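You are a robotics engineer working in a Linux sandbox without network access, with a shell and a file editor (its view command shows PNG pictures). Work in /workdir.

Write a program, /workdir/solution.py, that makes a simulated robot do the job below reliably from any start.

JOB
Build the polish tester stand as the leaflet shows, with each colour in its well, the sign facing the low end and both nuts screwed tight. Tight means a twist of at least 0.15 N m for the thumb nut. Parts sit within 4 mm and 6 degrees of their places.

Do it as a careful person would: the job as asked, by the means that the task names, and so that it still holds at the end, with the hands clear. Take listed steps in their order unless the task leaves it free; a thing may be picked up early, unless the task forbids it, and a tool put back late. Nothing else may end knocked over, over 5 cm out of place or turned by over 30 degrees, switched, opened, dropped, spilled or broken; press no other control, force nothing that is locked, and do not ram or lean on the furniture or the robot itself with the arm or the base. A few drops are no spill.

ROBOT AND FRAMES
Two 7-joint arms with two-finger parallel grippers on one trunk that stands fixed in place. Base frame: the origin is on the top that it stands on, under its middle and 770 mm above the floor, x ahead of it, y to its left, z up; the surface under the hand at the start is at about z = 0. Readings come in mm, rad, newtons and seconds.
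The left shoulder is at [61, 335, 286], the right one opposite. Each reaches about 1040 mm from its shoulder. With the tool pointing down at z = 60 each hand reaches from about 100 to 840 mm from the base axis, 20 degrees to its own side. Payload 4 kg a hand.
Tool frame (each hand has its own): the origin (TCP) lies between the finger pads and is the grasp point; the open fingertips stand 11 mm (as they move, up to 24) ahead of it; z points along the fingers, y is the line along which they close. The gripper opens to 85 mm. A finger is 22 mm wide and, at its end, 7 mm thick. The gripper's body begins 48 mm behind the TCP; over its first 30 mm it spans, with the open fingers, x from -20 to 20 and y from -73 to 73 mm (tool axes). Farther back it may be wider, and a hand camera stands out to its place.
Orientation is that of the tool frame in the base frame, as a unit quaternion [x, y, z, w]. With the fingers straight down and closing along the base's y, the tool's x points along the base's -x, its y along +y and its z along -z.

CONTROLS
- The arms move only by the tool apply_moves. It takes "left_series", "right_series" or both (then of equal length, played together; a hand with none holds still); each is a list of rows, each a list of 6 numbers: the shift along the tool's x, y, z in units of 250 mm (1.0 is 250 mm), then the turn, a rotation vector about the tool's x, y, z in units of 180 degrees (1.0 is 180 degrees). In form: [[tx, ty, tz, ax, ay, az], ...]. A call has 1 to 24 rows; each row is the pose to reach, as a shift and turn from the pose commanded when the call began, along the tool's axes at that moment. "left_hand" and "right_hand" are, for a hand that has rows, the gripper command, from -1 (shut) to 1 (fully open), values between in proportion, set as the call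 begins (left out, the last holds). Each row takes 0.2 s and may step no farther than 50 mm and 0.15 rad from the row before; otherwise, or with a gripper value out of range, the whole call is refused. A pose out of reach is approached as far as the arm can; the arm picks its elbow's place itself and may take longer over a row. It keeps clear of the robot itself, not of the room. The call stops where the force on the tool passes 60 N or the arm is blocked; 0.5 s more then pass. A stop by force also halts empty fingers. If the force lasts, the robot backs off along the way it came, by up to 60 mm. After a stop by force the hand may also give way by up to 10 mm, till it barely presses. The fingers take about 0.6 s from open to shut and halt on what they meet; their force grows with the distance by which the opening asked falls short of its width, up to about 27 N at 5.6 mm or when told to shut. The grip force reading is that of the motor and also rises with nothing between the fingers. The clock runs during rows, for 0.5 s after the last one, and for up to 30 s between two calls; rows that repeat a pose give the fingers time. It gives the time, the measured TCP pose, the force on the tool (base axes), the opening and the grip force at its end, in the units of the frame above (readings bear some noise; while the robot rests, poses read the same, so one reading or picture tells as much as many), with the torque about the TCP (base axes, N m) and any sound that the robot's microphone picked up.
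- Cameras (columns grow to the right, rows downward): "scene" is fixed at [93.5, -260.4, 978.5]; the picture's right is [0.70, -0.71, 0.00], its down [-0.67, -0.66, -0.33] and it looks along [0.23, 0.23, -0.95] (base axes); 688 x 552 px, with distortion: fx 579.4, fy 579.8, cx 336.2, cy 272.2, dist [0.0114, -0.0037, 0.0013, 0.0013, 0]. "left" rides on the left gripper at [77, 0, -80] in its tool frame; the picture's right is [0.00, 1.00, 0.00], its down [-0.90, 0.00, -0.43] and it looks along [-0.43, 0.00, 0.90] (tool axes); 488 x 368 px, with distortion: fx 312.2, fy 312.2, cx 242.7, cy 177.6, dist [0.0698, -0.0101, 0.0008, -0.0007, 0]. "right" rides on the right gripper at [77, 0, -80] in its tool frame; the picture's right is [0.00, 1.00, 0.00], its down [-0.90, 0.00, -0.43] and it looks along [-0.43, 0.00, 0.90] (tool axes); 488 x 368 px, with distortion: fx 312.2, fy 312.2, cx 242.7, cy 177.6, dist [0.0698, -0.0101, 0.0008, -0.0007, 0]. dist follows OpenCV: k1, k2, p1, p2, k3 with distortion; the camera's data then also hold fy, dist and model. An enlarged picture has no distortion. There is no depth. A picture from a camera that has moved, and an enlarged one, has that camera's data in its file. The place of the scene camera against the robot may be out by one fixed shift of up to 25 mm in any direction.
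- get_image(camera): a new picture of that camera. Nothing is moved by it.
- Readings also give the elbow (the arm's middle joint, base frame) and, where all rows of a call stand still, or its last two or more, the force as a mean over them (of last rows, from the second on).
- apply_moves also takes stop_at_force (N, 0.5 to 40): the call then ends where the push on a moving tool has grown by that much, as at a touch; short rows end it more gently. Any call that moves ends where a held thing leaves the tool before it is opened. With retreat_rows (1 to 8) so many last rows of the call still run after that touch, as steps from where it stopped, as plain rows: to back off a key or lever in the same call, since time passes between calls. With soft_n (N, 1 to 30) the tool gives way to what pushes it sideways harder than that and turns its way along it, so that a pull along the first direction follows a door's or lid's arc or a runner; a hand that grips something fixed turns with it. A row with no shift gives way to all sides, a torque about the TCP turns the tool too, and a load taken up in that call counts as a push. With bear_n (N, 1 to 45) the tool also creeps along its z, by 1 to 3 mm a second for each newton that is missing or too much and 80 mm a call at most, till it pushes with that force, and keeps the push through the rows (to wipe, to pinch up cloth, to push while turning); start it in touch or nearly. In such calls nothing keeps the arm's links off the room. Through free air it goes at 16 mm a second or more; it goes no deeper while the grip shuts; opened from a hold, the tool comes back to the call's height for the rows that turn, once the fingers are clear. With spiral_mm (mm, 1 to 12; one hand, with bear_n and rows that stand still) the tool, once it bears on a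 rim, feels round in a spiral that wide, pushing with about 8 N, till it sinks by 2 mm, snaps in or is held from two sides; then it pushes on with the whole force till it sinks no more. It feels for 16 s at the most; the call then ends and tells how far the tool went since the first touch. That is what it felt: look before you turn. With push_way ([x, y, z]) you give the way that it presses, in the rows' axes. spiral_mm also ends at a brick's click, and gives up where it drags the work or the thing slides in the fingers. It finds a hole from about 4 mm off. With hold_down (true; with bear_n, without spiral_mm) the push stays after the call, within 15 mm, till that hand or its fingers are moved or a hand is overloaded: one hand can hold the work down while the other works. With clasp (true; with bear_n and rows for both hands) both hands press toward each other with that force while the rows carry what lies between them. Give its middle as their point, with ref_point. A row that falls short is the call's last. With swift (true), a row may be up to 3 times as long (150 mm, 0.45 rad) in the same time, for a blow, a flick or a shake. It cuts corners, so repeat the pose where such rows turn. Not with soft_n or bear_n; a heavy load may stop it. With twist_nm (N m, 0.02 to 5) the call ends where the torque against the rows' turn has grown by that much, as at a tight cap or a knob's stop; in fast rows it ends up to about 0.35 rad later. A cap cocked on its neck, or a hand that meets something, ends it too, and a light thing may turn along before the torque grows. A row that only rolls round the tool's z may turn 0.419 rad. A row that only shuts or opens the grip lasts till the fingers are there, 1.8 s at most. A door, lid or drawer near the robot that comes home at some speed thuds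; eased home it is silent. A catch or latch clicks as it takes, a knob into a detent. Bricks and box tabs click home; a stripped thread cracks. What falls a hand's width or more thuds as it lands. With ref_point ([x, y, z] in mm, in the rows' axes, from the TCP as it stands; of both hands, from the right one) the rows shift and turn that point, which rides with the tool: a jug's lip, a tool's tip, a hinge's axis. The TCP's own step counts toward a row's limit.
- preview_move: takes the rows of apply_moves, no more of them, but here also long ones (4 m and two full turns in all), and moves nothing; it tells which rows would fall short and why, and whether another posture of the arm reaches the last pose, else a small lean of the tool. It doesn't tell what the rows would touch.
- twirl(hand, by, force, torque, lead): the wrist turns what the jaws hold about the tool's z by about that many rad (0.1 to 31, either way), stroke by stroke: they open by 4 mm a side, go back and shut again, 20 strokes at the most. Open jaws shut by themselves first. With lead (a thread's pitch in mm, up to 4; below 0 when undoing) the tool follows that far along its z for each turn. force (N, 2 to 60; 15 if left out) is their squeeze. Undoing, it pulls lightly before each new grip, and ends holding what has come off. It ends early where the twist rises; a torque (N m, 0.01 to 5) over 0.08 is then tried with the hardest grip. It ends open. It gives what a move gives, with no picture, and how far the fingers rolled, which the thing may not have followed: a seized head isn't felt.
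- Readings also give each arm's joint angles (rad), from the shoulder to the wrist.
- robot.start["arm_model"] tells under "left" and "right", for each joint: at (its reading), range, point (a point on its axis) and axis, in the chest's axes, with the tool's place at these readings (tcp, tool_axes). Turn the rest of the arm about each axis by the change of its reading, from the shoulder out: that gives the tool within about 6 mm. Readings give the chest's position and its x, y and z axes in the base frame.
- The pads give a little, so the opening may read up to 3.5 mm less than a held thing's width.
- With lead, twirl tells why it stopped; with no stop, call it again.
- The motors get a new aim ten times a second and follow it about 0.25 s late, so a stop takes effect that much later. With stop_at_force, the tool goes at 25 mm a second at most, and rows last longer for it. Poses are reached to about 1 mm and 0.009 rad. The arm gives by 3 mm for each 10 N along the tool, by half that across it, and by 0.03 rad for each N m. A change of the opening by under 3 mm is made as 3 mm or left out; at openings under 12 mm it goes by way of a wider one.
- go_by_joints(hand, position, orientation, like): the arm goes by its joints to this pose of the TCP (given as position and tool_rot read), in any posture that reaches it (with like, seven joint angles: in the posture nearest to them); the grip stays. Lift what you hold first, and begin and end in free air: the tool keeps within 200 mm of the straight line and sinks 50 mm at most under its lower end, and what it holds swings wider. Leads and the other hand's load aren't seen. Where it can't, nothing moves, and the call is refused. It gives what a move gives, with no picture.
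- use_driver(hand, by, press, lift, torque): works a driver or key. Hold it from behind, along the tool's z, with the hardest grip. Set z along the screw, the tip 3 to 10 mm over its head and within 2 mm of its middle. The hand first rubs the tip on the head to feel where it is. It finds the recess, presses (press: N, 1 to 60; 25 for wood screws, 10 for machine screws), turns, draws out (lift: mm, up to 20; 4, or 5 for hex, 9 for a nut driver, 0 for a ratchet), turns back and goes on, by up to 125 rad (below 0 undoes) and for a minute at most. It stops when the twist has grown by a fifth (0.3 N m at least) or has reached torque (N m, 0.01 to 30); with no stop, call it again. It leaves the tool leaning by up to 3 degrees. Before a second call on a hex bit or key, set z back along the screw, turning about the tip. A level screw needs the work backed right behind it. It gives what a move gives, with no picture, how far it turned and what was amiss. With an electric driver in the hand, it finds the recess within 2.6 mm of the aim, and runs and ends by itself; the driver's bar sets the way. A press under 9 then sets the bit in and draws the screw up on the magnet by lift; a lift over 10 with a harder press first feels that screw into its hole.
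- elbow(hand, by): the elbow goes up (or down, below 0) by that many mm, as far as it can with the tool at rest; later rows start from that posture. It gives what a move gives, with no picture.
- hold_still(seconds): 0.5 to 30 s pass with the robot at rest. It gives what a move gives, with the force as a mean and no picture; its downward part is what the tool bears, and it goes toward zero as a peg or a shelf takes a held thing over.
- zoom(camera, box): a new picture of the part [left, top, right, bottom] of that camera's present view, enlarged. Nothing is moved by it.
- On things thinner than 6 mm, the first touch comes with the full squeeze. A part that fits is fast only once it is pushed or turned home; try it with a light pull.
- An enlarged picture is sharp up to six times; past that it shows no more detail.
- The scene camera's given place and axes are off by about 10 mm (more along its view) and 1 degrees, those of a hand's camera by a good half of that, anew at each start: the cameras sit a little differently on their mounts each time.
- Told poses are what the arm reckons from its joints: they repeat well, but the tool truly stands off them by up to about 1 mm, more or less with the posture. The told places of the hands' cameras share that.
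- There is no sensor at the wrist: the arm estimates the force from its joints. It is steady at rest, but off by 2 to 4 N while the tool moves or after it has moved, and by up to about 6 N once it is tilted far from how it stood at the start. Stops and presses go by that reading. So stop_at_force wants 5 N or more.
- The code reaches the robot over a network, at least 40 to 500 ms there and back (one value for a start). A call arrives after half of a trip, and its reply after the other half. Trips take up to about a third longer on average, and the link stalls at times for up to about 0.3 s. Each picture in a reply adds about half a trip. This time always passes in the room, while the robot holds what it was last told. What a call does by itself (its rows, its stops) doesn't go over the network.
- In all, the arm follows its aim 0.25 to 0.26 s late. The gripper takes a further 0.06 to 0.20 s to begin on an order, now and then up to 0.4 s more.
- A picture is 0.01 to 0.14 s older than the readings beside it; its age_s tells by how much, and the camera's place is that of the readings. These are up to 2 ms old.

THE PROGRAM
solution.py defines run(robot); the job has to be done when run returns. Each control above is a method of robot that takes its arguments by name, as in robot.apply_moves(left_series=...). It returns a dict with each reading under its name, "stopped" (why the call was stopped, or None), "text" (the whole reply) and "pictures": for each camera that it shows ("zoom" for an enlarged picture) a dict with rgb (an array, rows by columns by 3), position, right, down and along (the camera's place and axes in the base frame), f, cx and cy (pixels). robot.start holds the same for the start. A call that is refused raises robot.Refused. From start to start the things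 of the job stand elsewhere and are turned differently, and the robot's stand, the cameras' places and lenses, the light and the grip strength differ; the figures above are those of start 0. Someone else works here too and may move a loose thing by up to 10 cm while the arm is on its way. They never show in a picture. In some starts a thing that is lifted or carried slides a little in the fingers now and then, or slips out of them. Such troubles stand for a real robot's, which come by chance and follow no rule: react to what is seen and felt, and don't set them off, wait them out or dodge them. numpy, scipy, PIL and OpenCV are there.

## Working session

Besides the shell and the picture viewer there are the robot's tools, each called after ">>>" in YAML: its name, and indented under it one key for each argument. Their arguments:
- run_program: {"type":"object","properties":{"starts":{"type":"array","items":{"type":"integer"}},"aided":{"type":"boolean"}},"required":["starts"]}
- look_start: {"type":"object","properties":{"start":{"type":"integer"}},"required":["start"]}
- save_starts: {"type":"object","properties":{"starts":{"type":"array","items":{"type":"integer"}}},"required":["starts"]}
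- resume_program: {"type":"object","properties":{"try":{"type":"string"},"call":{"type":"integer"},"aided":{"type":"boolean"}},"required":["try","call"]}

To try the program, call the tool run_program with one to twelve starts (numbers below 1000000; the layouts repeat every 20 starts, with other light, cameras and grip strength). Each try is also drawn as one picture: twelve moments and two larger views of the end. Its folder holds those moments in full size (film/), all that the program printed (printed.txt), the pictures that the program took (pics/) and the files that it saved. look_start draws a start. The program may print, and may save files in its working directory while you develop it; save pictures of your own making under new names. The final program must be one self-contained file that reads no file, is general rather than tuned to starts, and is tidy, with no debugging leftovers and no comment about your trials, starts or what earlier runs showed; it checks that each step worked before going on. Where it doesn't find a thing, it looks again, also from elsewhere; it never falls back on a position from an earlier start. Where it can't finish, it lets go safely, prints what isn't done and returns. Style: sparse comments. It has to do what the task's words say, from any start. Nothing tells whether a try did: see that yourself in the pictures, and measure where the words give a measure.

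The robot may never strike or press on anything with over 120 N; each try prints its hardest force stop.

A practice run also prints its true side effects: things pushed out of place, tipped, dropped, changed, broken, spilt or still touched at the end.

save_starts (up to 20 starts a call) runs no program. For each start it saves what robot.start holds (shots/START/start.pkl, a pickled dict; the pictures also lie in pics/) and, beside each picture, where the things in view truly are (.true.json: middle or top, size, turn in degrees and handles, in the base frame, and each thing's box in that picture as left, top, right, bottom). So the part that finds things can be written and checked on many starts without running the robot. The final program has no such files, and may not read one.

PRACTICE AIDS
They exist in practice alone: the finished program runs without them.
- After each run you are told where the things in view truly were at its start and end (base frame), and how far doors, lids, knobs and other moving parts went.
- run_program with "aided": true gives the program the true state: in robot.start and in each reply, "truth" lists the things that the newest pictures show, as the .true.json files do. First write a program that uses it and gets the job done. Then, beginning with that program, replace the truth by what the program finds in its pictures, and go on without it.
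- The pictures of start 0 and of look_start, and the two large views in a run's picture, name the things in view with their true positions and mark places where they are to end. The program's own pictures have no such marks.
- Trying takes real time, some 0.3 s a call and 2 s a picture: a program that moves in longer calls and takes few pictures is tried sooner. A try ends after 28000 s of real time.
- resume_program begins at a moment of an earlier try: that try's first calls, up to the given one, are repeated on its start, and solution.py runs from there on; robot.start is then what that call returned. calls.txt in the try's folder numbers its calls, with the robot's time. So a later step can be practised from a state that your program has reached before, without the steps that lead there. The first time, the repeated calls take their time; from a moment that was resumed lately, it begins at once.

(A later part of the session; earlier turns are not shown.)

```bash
                    raise Setback("the fingers didn't shut on it")
                if arm.play(list(poses[1:]), twist_nm=0.28):
                    arm.roll(poses[1], gap)
                    if arm.tighten(TIGHT if bout < 4 else 0.2):
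                        arm.go(arm.T @ at(z=-BACK))
                        nut.T = scene.seat(nut)
                        return arm
                arm.roll(poses[0], gap)
        raise Setback("it doesn't get tight")

    def confirm(self, part, arm):
        """Checks in close pictures that a part sits in its place, and counts it to the stand."""
        scene = self.scene
        if arm is None:
            arm = self.nearer(part.middle)
            self.travel(arm, self.vantage(arm, part.middle, 300))
            self.post_watcher(arm, [], watch_axis(part, part.T @ rz(QUARTER * (part.shape is SIDE))))
        if not scene.verify(part, self.both_views(arm, part.points)):
            raise Setback("it doesn't sit in its place")

    def advance(self, part):
        """Takes the next step toward having a part fitted."""
        scene = self.scene
        arm = next((arm for arm in self.arms if arm.held), None)
        if arm and arm.held is part and arm.leg.final:
            self.insert(arm)
            self.release(arm)
        elif arm:
            return self.put_down(arm)
        elif self.fallen:
            fallen, self.fallen = self.fallen, None
            near = np.linalg.norm((fallen.last - scene.base.middle)[:2]) < 230
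            with suppress(Setback):
                self.seek(fallen)
            return self.inspect() if near else None
        elif part.T is None:
            return self.seek(part)
        elif not scene.is_home(part):
            stray = next((p for p in scene.parts if p is not part and scene.is_in_the_way(p)), None)
            return self.take(stray or part, final=stray is None)
        self.confirm(part, self.screw(part) if part.shape is NUT else arm)

    def build(self):
        self.fallen, tries = None, Counter()
        while self.scene.base.T is None or not all(arm.mount[:3, 3].any() for arm in self.arms):
            self.attempt("survey", tries, self.survey)
        for _ in range(3):
            while todo := self.scene.todo():
                self.attempt(todo[0], tries, self.advance, todo[0])
            while not self.attempt("inspection", tries, self.inspect):
                pass
            if not self.scene.todo():
                return
        raise Unfinished("the stand doesn't pass its inspection")

    def attempt(self, what, tries, step, *arguments):
        """Runs a step and tells if it went through."""
        name = getattr(what, "name", what)
        tries[what] += 1
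        if tries[what] > (30 if isinstance(what, Body) else 4):
            raise Unfinished(f"too many attempts for the {name}")
        try:
            step(*arguments)
            return True
        except (Setback, self.robot.Refused) as why:
            print(f"{name}: {why}")
            self.fallen = getattr(why, "part", self.fallen)
            self.withdraw()
            return False

    def finish(self):
        """Lets go of whatever is still held and takes the hands clear."""
        for arm in self.arms:
            for _ in range(3):
                with suppress(Setback, Unfinished, self.robot.Refused):
                    if arm.held:
                        self.put_down(arm)
            with suppress(Setback, self.robot.Refused):
                if arm.held:
                    arm.feel(at(z=-arm.held.heights[0]) @ arm.T, 6.0, 20.0)
                    self.release(arm)
        for arm in self.arms:
            with suppress(Setback, self.robot.Refused):
                arm.go(self.column(arm, arm.T), gap=None if arm.held else opening(min(arm.gap, 71)))


def run(robot):
    job = Job(robot)
    try:
        job.build()
    except Unfinished as why:
        print(f"Stopped: {why}. Not fitted: {', '.join(part.name for part in job.scene.todo()) or 'nothing that was seen'}.")
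    job.finish()
E
python3 - <<'E'
p='src/a_geom.py';s=open(p).read()
s="from collections import Counter\n"+s
open(p,'w').write(s)

p='src/b_shapes.py';s=open(p).read()
s=s.replace("FURNITURE, WALL = Shape([box(0, 900, 0, 400, 0, 345)]), Shape([box(-900, 900, 0, 300, 0, 1000)])",
"CLUTTER = Shape([box(-900, 900, 140, 600, 0, 345), box(-900, 900, 235, 600, 0, 620)])     # past a board's edge, at the table's ends\nWALL = Shape([box(-900, 900, 0, 300, 0, 1000)])")
open(p,'w').write(s)

p='src/c_fit.py';s=open(p).read()
a=s.index('def agreement(');b=s.index('def snap(')
s=s[:a]+'''def agreement(views, body, others=(), within=0.5):
    """The share of the body's visible edge samples that lie on a picture edge, and their number. Edges of all directions count alike."""
    shares, counts = [0.0], [1e-9]
    for view, _, X, normal, target, weight, _ in pair_edges(views, [body], others, 1.5 * within):
        hits = weight * (np.abs(np.sum((target - view.project(carry(body.T, X))) * normal, 1)) < max(1.0, within / view.pixel(body.middle)))
        angle = np.arctan2(normal[:, 1], normal[:, 0])
        group = np.rint((angle - np.angle(np.exp(2j * angle).sum()) / 2) / (np.pi / 4)) % 4
        for k in set(group):
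            shares.append(hits[group == k].mean())
            counts.append(np.sum(group == k))
    return np.average(shares, weights=np.minimum(counts, 25)), sum(counts)


def likeness(views, body, others=(), within=0.5):
    """The agreement in each picture, averaged by how much of the body shows there."""
    shares, counts = np.array([agreement([view], body, others, within) for view in views]).T
    return shares @ np.minimum(counts, 40) / (np.minimum(counts, 40).sum() + 5)


'''+s[b:]
open(p,'w').write(s)

p='src/f_arm.py';s=open(p).read()
s=s.replace('''    """A held part fell."""
''','''    def __init__(self, part):
        super().__init__("it slipped out of the fingers")
        self.part = part
''').replace('raise Slip("it slipped out of the fingers")','raise Slip(part)')
s=s.replace("        self.working = True\n","        self.watching, self.axis = False, None\n")
s=s.replace('''            if reply["stopped"] or distance > 7 or angle > 0.06:
                return reply["stopped"] or "it fell short"
            self.aim = last
''','''            astray = distance > 7 or angle > 0.06
            if not reply["stopped"] and (not astray or "out of reach" in reply["text"]):
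                self.aim = last
            if reply["stopped"] or astray:
                return reply["stopped"] or "it fell short"
''')
a=s.index('    def wiggle(self');b=s.index('    @property\n    def sag')
s=s[:a]+'''    def wiggle(self, sweeps):
        """Bears lightly on what the load has met and slides it to and fro by each of the sweeps, till it sinks. Tells if it did."""
        height, down = self.T[2, 3], at(z=-2.5) @ self.aim
        for sweep in sweeps:
            self.play([at(*sweep * k / 3) @ down for k in (0, 1, 2, 3, 3, 2, 1, 0, -1, -2, -3, -3, -2, -1, 0, 1, 0)])
            if self.T[2, 3] < height - 1.4:
                return True
        return False

    def roll(self, T, gap):
        """Opens the fingers, then rolls the tool about its axis to a pose."""
        angle = turn_of(inv(self.aim) @ T)[2]
        rows = [self.aim @ rz(a) for a in np.r_[0, 0, np.linspace(0, angle, 2 + int(abs(angle) / 0.41))]]
        if self.play(rows + paced([rows[-1], T], 10, 0.1), gap):
            raise Setback("the fingers met something")

    def tighten(self, torque):
        """Gives what is between the fingers a short turn. Tells if it resisted with this torque."""
        return "torque asked" in (self.note(self.robot.twirl(hand=self.hand, by=0.8, force=25, torque=torque))["stopped"] or "")

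'''+s[b:]
s=s.replace('''    def lowest(self, T):''','''    def limb(self, poses):
        """Points along the forearm and the upper arm, from the wrist up, for a stack of poses."""
        a = self.solve(poses)[0]
        elbow = self.shoulder + self.upper * np.c_[np.cos(a[:, 0]) * np.sin(a[:, 1]), np.sin(a[:, 0]) * np.sin(a[:, 1]), np.cos(a[:, 1])]
        wrist = poses[:, :3, 3] - self.tool * poses[:, :3, 2]
        return np.concatenate([np.linspace(wrist, elbow, 6, axis=1), np.linspace(elbow, self.shoulder + 0 * elbow, 6, axis=1)[:, 1:4]], 1)

    def lowest(self, T):''')
s=s.replace("        a[6] = self.joints[6] + wrap(a[6] - self.joints[6])\n","        if A is self.T or abs(a[6]) > 2.6:\n            a[6] = self.joints[6] + wrap(a[6] - self.joints[6])\n")
open(p,'w').write(s)

p='src/g_plan.py';s=open(p).read()
a=s.index('    a = arm.solve(poses)[0]\n    elbow');b=s.index('def stations(')
s=s[:a]+'''    P = np.concatenate([carry(poses, B[:, :3]), arm.limb(poses)[:, :6]], 1)
    return clearance(P, np.r_[B[:, 3] + 3 * (B[:, 3] > 10), np.full(6, 55)], bodies)


def spacing(one, poses, other, others):
    """How far two arms keep from each other, each at any of its poses."""
    balls = []
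    for arm, T in (one, np.array(poses)), (other, np.array(others)):
        B = np.array([(0, 0, -25, 65), (15, 0, -100, 90), (20, 0, -175, 75), (0, 0, -245, 55)], float)
        if arm.held:
            B = np.r_[B, [[*place(arm.grasp, arm.held.shape.middle), arm.held.shape.radius]]]
        P = np.concatenate([carry(T, B[:, :3]), arm.limb(T)], 1)
        balls.append((P.reshape(-1, 3), np.tile(np.r_[B[:, 3], np.full(9, 55)], len(T))))
    (P, r), (Q, s) = balls
    return (np.linalg.norm(P[:, None] - Q, axis=-1) - r[:, None] - s).min()


'''+s[b:]
s=s.replace('''def plan(arms, shape, source, seat, spots, bodies, allowed=None):
    """The first leg of the cheapest way from source to seat, which may lead over one or two of the spots. None if there is no way."""''','''def plan(arms, shape, source, goals, spots, bodies, allowed=None):
    """The first leg of the cheapest way from source to one of the goals, which may lead over one or two of the spots. None if there is no way."""''')
s=s.replace("twins(shape, seat) if seat is not None else []]","[twin for T in goals for twin in twins(shape, T)]]")
s=s.replace("[[0.0 if arm.working else 0.15] for arm in arms]","[[0.15 * arm.watching] for arm in arms]")
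open(p,'w').write(s)

p='src/e_scene.py';s=open(p).read()
s=s.replace('''        self.stand, self.racks = [self.base], []
''','''        self.stand, self.racks = [self.base], []
        self.order = self.read_leaflet()

    def read_leaflet(self):
        """Gives each part its slot and the bodies that take it. Returns the parts in the order of the leaflet's steps."""
        sides, trays, testers = self.of(SIDE), self.of(TRAY), {p.colour: p for p in self.of(BOTTLE)}
        both = [(side, np.array([x, 0, 0])) for side, x in zip(sides, (-SPAN, SPAN))]
        steps = [(side, at(p[0], 0, FLOOR_Z), []) for side, p in both]
        steps += [(self.of(BRACE)[0], at(0, NOTCH_Y, FLOOR_Z + NOTCH_Z - 8.2), both)]
        steps += [(tray, at(0, y, FLOOR_Z + z), both) for tray, y, z in zip(trays, PEG_Y, STEP_Z)]
        steps += [(testers[colour], at(x, y, FLOOR_Z + z + WELL_Z), [(tray, np.zeros(3))])
                  for row, tray, y, z in zip(COLOURS, trays, PEG_Y, STEP_Z) for colour, x in zip(row, WELLS)]
        steps += [(self.of(SIGN)[0], at(0, POST_Y, FLOOR_Z + POST_Z), both)]
        steps += [(nut, at(p[0], POST_Y, FLOOR_Z + POST_Z + 8), [(side, np.zeros(3))]) for nut, (side, p) in zip(self.of(NUT), both)]
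        for part, slot, mates in steps:
            part.slot, part.mates = slot, mates
        return [step[0] for step in steps]

    def todo(self):
        return [part for part in self.order if part not in self.stand]

    @property
    def centre(self):
        """The middle of the space that the stand takes."""
        return np.r_[(300, 0) if self.base.T is None else self.base.T[:2, 3], 105]
''')
s=s.replace('''        if all(b.T is not None for b in self.boards):
            y = np.concatenate([b.points[:, 1] for b in self.boards])
            out += [Body(FURNITURE, at(y=y.max() + 140)), Body(FURNITURE, at(y=y.min() - 540))]
''','''        y = self.centre[1] + np.array([-365, 365])
        if all(b.T is not None for b in self.boards):
            y = np.concatenate([b.points[:, 1] for b in self.boards])
        out += [Body(CLUTTER, at(y=y.max())), Body(CLUTTER, at(y=y.min()) @ rz(np.pi))]
''')
s=s.replace('''    # ---- loose things
''','''    def is_resting(self, body):
        """Whether a body lies flat on the table or a board, in one of its usual ways."""
        usual = any(abs(abs(body.T[2, :3]) @ abs(rest[2, :3]) - 1) < (0.02 if body.shape is SIDE else 0.004) for rest in RESTS[body.shape])
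        return usual and body.heights[0] < BOARD_Z + 4

    # ---- loose things
''')
s=s.replace('''        level, slack = body.T[2, 2] > 0.95, 6 + body.shape.radius / 6
        if body.shape is SIDE and level:''','''        level, slack = body.T[2, 2] > 0.95 and self.is_resting(body), 6 + body.shape.radius / 6
        if body.shape is SIDE and level:''')
a=s.index('    def study(self');b=s.index('    def locate_group(')
s=s[:a]+'''    def rediscover(self, part, views, near):
        """Finds a part that may lie in any way near a point, on or against other things, from pictures taken all round it."""
        others, part.T, sure = self.known(part, self.leaflet), None, 0.42
        self.locate(part, views, near[:2] - 150, near[:2] + 150)
        poses = [] if part.T is None else [part.T]
        part.T = None
        if np.linalg.norm((self.seat(part)[:3, 3] - near)[:2]) < 120:
            poses.append(self.seat(part))
        for T in poses + guess_poses(views, part, self.known(part) + self.racks, near):
            trial = Body(part.shape, T, part.colour)
            for reach in (8, 3):
                snap(views, [trial], trial.frame, lattice(*[(reach, reach / 6)] * 3), others)
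                fit(views, [trial], [Freedom([trial], trial.frame, 4, 6)], others, (reach / 2, reach / 3, 1, 0.7))
            shown = [presence(view, trial, others) for view in views]
            merit = likeness(views, trial, others, 0.8) * min(1, 0.5 + 2 * np.mean([p for p in shown if p is not None] or [0]))
            if merit > sure:
                part.T, sure = trial.T, merit + 0.03

    def study(self, part, views):
        """Tries the ways in which a part may rest where it was seen. The last picture is a close one. Returns how well it agrees."""
        shape, others, eye = part.shape, self.known(part, self.leaflet), views[0].T[:3, 3]
        if not self.is_resting(part):
            fit(views, [part], [Freedom([part], part.frame, 2, 2)], others, (2.5, 1.5, 0.8, 0.5))
            return agreement(views[-1:], part, others, 0.8)[0]
        poses = [part.T]
        if shape is NUT:
            poses += [at(*part.middle[:2]) @ rz(a) @ resting(NUT, rest) for rest in RESTS[NUT]
                      for a in (rad(np.arange(0, 360, 20)) if abs(rest[2, 2]) < 0.5 else [0])]
        trials = []
        for T in poses:
            trial = Body(shape, T)
            for level in (0, BOARD_Z):
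                ray = part.middle - eye
                height = trial.middle[2] - trial.heights[0] + level
                shifted = Body(shape, at(*(eye + ray * (height - eye[2]) / ray[2] - trial.middle)) @ T)
                odd = level != self.ground(shifted.middle)
                trials.append((self.settle(shifted, views, others) * (0.85 if odd else 1), shifted))
        best = max(trials, key=lambda t: t[0])[1]
        fit(views[-1:], [best], [Freedom([best], best.frame, (2, 2, 0.2), (0.3, 0.3, 2))], others, (1.5, 0.8, 0.5))
        part.T = best.T
        return agreement(views[-1:], best, others)[0]

    def refit(self, part, views, frame):
        """Fits a part that may have slid and turned in the x-z plane of a frame. Returns how well its edges agree."""
        others, best, found = self.known(part, self.leaflet), 0, part.T
        for pitch in (None, 0, -5, 5, -10, 10, -16, 16, -24, 24):
            trial = Body(part.shape, moved(frame, [0, 0, 0, 0, rad(pitch or 0), 0]) @ part.T)
            if pitch is not None:
                snap(views, [trial], frame, lattice(x=(20, 1), z=(18, 1), pitch=(4, min(2.0, 50 / part.shape.radius))), others)
            fit(views, [trial], [Freedom([trial], frame, (2, 0.7, 2), (0.5, 1.5, 0.5))], others, (1.5, 1, 0.6, 0.5))
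            share = likeness(views, trial, others) - (0 if pitch is None else 0.05 + 0.002 * abs(pitch))
            if share > max(best, 0.3):
                best, found = share, trial.T
            if best > 0.66 and pitch is not None:
                break
        part.T = found
        return best

'''+s[b:]
s=s.replace("offsets = [place(inv(T) @ mate.T @ inv(mate.slot) @ part.slot, p) - p for mate, p in part.mates]","offsets = [place(inv(T) @ mate.T @ inv(mate.slot) @ part.slot, p) - p for mate, p in part.mates if mate in self.stand]")
s+='''
    def is_home(self, part):
        """Whether a part sits in its place. A nut may still be high on its stud."""
        D = part.points - carry(nearest_twin(part.shape, self.seat(part), part.T), part.shape.edges[:, 0])
        return np.abs(D[:, :2]).max() < 3.5 and np.abs(D[:, 2]).max() < (12 if part.shape is NUT else 3.5)

    def is_in_the_way(self, part):
        """Whether a part lies loose on the stand."""
        if part in self.stand or part.T is None or self.is_home(part):
            return False
        return (np.abs(carry(inv(self.base.T), part.points)[:, :2]) < (95, 78)).all(1).any()

    def verify(self, part, views):
        """Counts a part to the stand if the pictures show it in its place. If they don't, it is loose or lost. Tells which."""
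        seat = part.T = self.seat(part)
        share = self.refit(part, views, part.frame @ pose(R=seat[:3, :3]) @ rz(QUARTER * (part.shape is SIDE)))
        shown = [presence(view, part, self.known(part, self.leaflet)) for view in views]
        coloured = max([p for p in shown if p is not None] or [1]) > 0.1
        fitted = share > 0.35 and coloured and self.is_home(part) and part.T[2, 3] < seat[2, 3] + 3
        self.stand = [b for b in self.stand if b is not part] + [part] * bool(fitted)
        if fitted:
            part.T = seat
        elif share < 0.5 or not coloured:
            part.forget()
        return fitted
'''
open(p,'w').write(s)

p='src/d_find.py';s=open(p).read()
s=s.replace('''def sheet(view, T, us, vs):''','''def guess_poses(views, part, known, near, count=4):
    """Poses, of any turn, in which a part fills the space near a point where the pictures show its colour and no known body does."""
    cell, shape, rng = 4.0, part.shape, np.random.default_rng(0)
    lo, size = np.r_[near[:2] - 180, -2 * cell], np.array([91, 91, 56])
    P = lo + cell * np.indices(size).reshape(3, -1).T
    solid = P[:, 2] < -1
    for body in known:
        close = np.linalg.norm(P - body.middle, axis=1) < body.shape.radius
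        solid[close] |= body.shape.distance(carry(inv(body.T), P[close])) < -1.5
    patches, spaces = patches_of(Body(shape, UPRIGHT, part.colour)), []
    seen = [view.sees(P, [b for b in known if b.colour]) for view in views]
    for colour, _ in patches:
        votes = np.zeros(len(P), np.float32)
        for view, shown in zip(views, seen):
            vote = (np.minimum(2 * odds_of(view)[colour], 1) - 0.5) * clear_of(view, [b for b in known if b.colour == colour])
            votes[shown] += sample(vote, view.project(P[shown]))
        spaces.append(np.where(solid, -len(views), votes).reshape(size))
    points = [np.r_[Q, rim] for (_, Q), rim in zip(patches, rims_of(shape))]

    def score(R, p):
        cells = [np.clip(np.rint((Q @ R.transpose(0, 2, 1) + p[:, None] - lo) / cell), 0, size - 1).astype(int) for Q in points]
        return sum(space[c[..., 0], c[..., 1], c[..., 2]].mean(1) * weight for space, c, weight in zip(spaces, cells, (1, 0.5)))

    likely = np.maximum(uniform_filter(spaces[0], 2).ravel(), 1e-3).astype(float) ** 4
    R = Rotation.random(40000, rng).as_matrix()
    p = rng.choice(P, len(R), p=likely / likely.sum()) - np.einsum("nij,nj->ni", R, rng.choice(points[0], len(R)))
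    for spread, keep in zip(np.geomspace(12, 1.5, 14), np.geomspace(600, 150, 14).astype(int)):
        best = np.argsort(-score(R, p))[:keep]
        R, p = R[best, None], p[best, None]
        jitter = rng.normal(size=(2, keep, 30, 3)) * (np.arange(30) > 0)[:, None] * spread
        turned = turn(jitter[0].reshape(-1, 3) / shape.radius).reshape(keep, 30, 3, 3) @ R
        p = p + (R - turned) @ shape.middle + jitter[1] / 2
        pick = score(turned.reshape(-1, 3, 3), p.reshape(-1, 3)).reshape(keep, 30).argmax(1)
        R, p = turned[np.arange(keep), pick], p[np.arange(keep), pick]
    poses = []
    for k in np.argsort(-score(R, p)):
        T = pose(p[k], R[k])
        if len(poses) < count and all(np.dot(apart(other, nearest_twin(shape, T, other)), (1, shape.radius)) > 14 for other in poses):
            poses.append(T)
    return poses


def rims_of(shape):
    """Points just inside a shape's edges, for each of its patches."""
    E = shape.edges[::1 + len(shape.edges) // 70]
    P = E[:, 0] - 1.2 * (E[:, 2] + E[:, 3])
    return [P[P[:, 2] < 34], P[P[:, 2] > 42]] if shape is BOTTLE else [P]


def sheet(view, T, us, vs):''')
open(p,'w').write(s)
p='src/a_geom.py';s=open(p).read()
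s=s.replace("from scipy.spatial","from scipy.ndimage import uniform_filter\nfrom scipy.spatial")
open(p,'w').write(s)
E
cat dev.py | head -60
```

```text
import glob,pickle,sys,time,json,os
for _f in sorted(glob.glob('/workdir/src/*.py')):exec(compile(open(_f).read(),_f,'exec'))
np.set_printoptions(precision=2,suppress=True,linewidth=170)
NOM=pose([77,0,-80],Rotation.from_matrix(np.array([[0,1,0],[-.9028,0,-.43],[-.43,0,.9028]]).T).as_matrix())
SHAPES={'base':BASE,'side':SIDE,'brace':BRACE,'tray':TRAY,'sign':SIGN,'polish tester':BOTTLE,'nut':NUT}
def truth_bodies(truth):
    L={(t['name'],tuple(t['centre'])):t for l in truth if l for t in l};out=[]
    for t in L.values():
        for k,S in SHAPES.items():
            if k in t['name'] and 'board' not in t['name']:
                if any(b.name==t['name'] and np.linalg.norm(b.middle-t['centre'])<20 for b in out):continue
                tilt=t['tilt'];T=at(*t['centre'])@rz(rad(t['yaw']))
                if tilt:
                    T=T@rx(rad(-tilt if S is SIGN or (S is BOTTLE and t['yaw']<0 and t['centre'][0]>400) or (S is BOTTLE and t['yaw']>0 and t['centre'][0]<400) else tilt))
                b=Body(S,T@at(*-S.middle));b.name=t['name'];b.tilt=tilt;out.append(b)
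    return out
def survey_data():
    D={}
    for f in sorted(glob.glob('/workdir/runs/00[67]_start*/data.pkl')):
        s=int(f.split('start')[1].split('/')[0])
        if s not in(21,33):D[s]=pickle.load(open(f,'rb'))
    return D
def mkview(p,mount=np.eye(4)):
    p=dict(p)
    if p.get('dist') is not None:
        K=np.array([[p['f'],0,p['cx']],[0,p.get('fy',p['f']),p['cy']],[0,0,1]]);p['rgb']=cv2.undistort(p['rgb'],K,np.array(p['dist'],float))
    v=View(p,mount,[Body(finger_shape(85),camera_pose(p)@inv(NOM))]);v.hand=p['hand'];return v
def draw(view,bodies,k=2,col=(0,255,255)):
    im=cv2.resize(view.rgb,None,fx=k,fy=k,interpolation=cv2.INTER_CUBIC)[...,::-1].copy()
    for b in bodies:
        X,n=view.edges_of(b,bodies)
        for u in view.project(carry(b.T,X)):cv2.circle(im,tuple(((u+.5)*k*16-8).astype(int)),12,col,-1,cv2.LINE_AA,4)
    return im
def grid(ims,nc,f='/workdir/tmp/a.png'):
    h=max(i.shape[0] for i in ims);w=max(i.shape[1] for i in ims);M=np.zeros((h*-(-len(ims)//nc),w*nc,3),np.uint8)
    for k,i in enumerate(ims):M[k//nc*h:k//nc*h+i.shape[0],k%nc*w:k%nc*w+i.shape[1]]=i
    cv2.imwrite(f,M)
def face_residuals(items,sym=(0,),reach=1.2,free=(10,2)):
    """items: (views, body). joint LS for face offsets with each body's pose free."""
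    keys={};rows=[]
    for n,(views,body) in enumerate(items):
        for view in views:
            E=body.shape.outline(place(inv(body.T),view.T[:3,3]))
            for _,_,X,normal,target,weight,scale in pair_edges([view],[body],getattr(body,'others',[]),reach):
                idx=np.abs(X[:,None]-E[None,:,0]).sum(-1).argmin(1);P=carry(body.T,X);Q=(P-view.T[:3,3])@view.T[:3,:3]
                miss=np.sum((target-view.project(P))*normal,1)
                pull=(view.f/Q[:,2:]*np.c_[normal,-np.sum(normal*Q[:,:2],1)/Q[:,2]])@view.T[:3,:3].T@body.T[:3,:3]
                for i,e in enumerate(E[idx]):
                    ks=[]
                    if np.abs(e[1]).max()>.9999 and np.abs(e[2]).max()>.9999 and np.abs(e[3]).max()>.9999 and (e[2]!=e[3]).any():
                        for u in e[2:]:
                            a=np.abs(u).argmax();sg=np.sign(X[i,a]) if a in sym else 1
                            ks.append((('xyz'[a],round(X[i,a]*sg,2)),pull[i,a]*sg))
                    else:
                        cs=[c[:2] for c,_ in body.shape.turned]+[h[:2] for h in body.shape.holes]
                        if not cs:continue
                        c=min(cs,key=lambda c:np.hypot(*(X[i,:2]-c)));d=np.r_[X[i,:2]-c,0];r=np.linalg.norm(d);flank=(e[2]==e[3]).all()
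                        tag=(round(r,1),round(X[i,2],1)) if not flank else ('flank',round(r))
                        ks.append((('r',)+tag,pull[i]@d/r))
                        if not flank:ks.append((('h',)+tag,pull[i,2]))
```

```bash
cd /workdir && ls && wc -l src/*.py hooks.py build.py tmp/fake.py && cat build.py
```

```text
build.py
dev.py
exp
hooks.py
mont.py
pics
replay.py
runs
shots
solution.py
src
start0
tmp
    90 src/a_geom.py
   206 src/b_shapes.py
   216 src/c_fit.py
   229 src/d_find.py
   324 src/e_scene.py
   217 src/f_arm.py
   148 src/g_plan.py
   545 src/h_job.py
   116 hooks.py
    17 build.py
    61 tmp/fake.py
  2169 total
# build.py final | dev [key=value ...] [resume=runs/DIR:steps_done]
import sys,glob,pickle,base64,zlib,cv2
src=''.join(open(f).read() for f in sorted(glob.glob('/workdir/src/*.py')))
def items(f):
    f=open(f,'rb')
    while True:
        try:yield pickle.load(f)
        except EOFError:return
if sys.argv[1]=='dev':
    cfg=dict(a.split('=') for a in sys.argv[2:]);res=None
    if 'resume' in cfg:
        d,k=cfg.pop('resume').split(':');start=next(items(d+'/rec.pkl'))[0]
        for p in start['pictures'].values():p['rgb']=cv2.imdecode(p['rgb'],1).shape
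        st=[s for s in items(d+'/states.pkl') if len(s['stand'])-1==int(k)][-1];start.pop('truth',0)
        res=base64.b64encode(zlib.compress(pickle.dumps((start,st)))).decode();print('resume at call',st['n'])
    src+='\nCONFIG=%r\nRESUME=%r\n'%({k:float(v) for k,v in cfg.items()},res)+open('/workdir/hooks.py').read()
open('/workdir/solution.py','w').write(src);compile(src,'s','exec')
```

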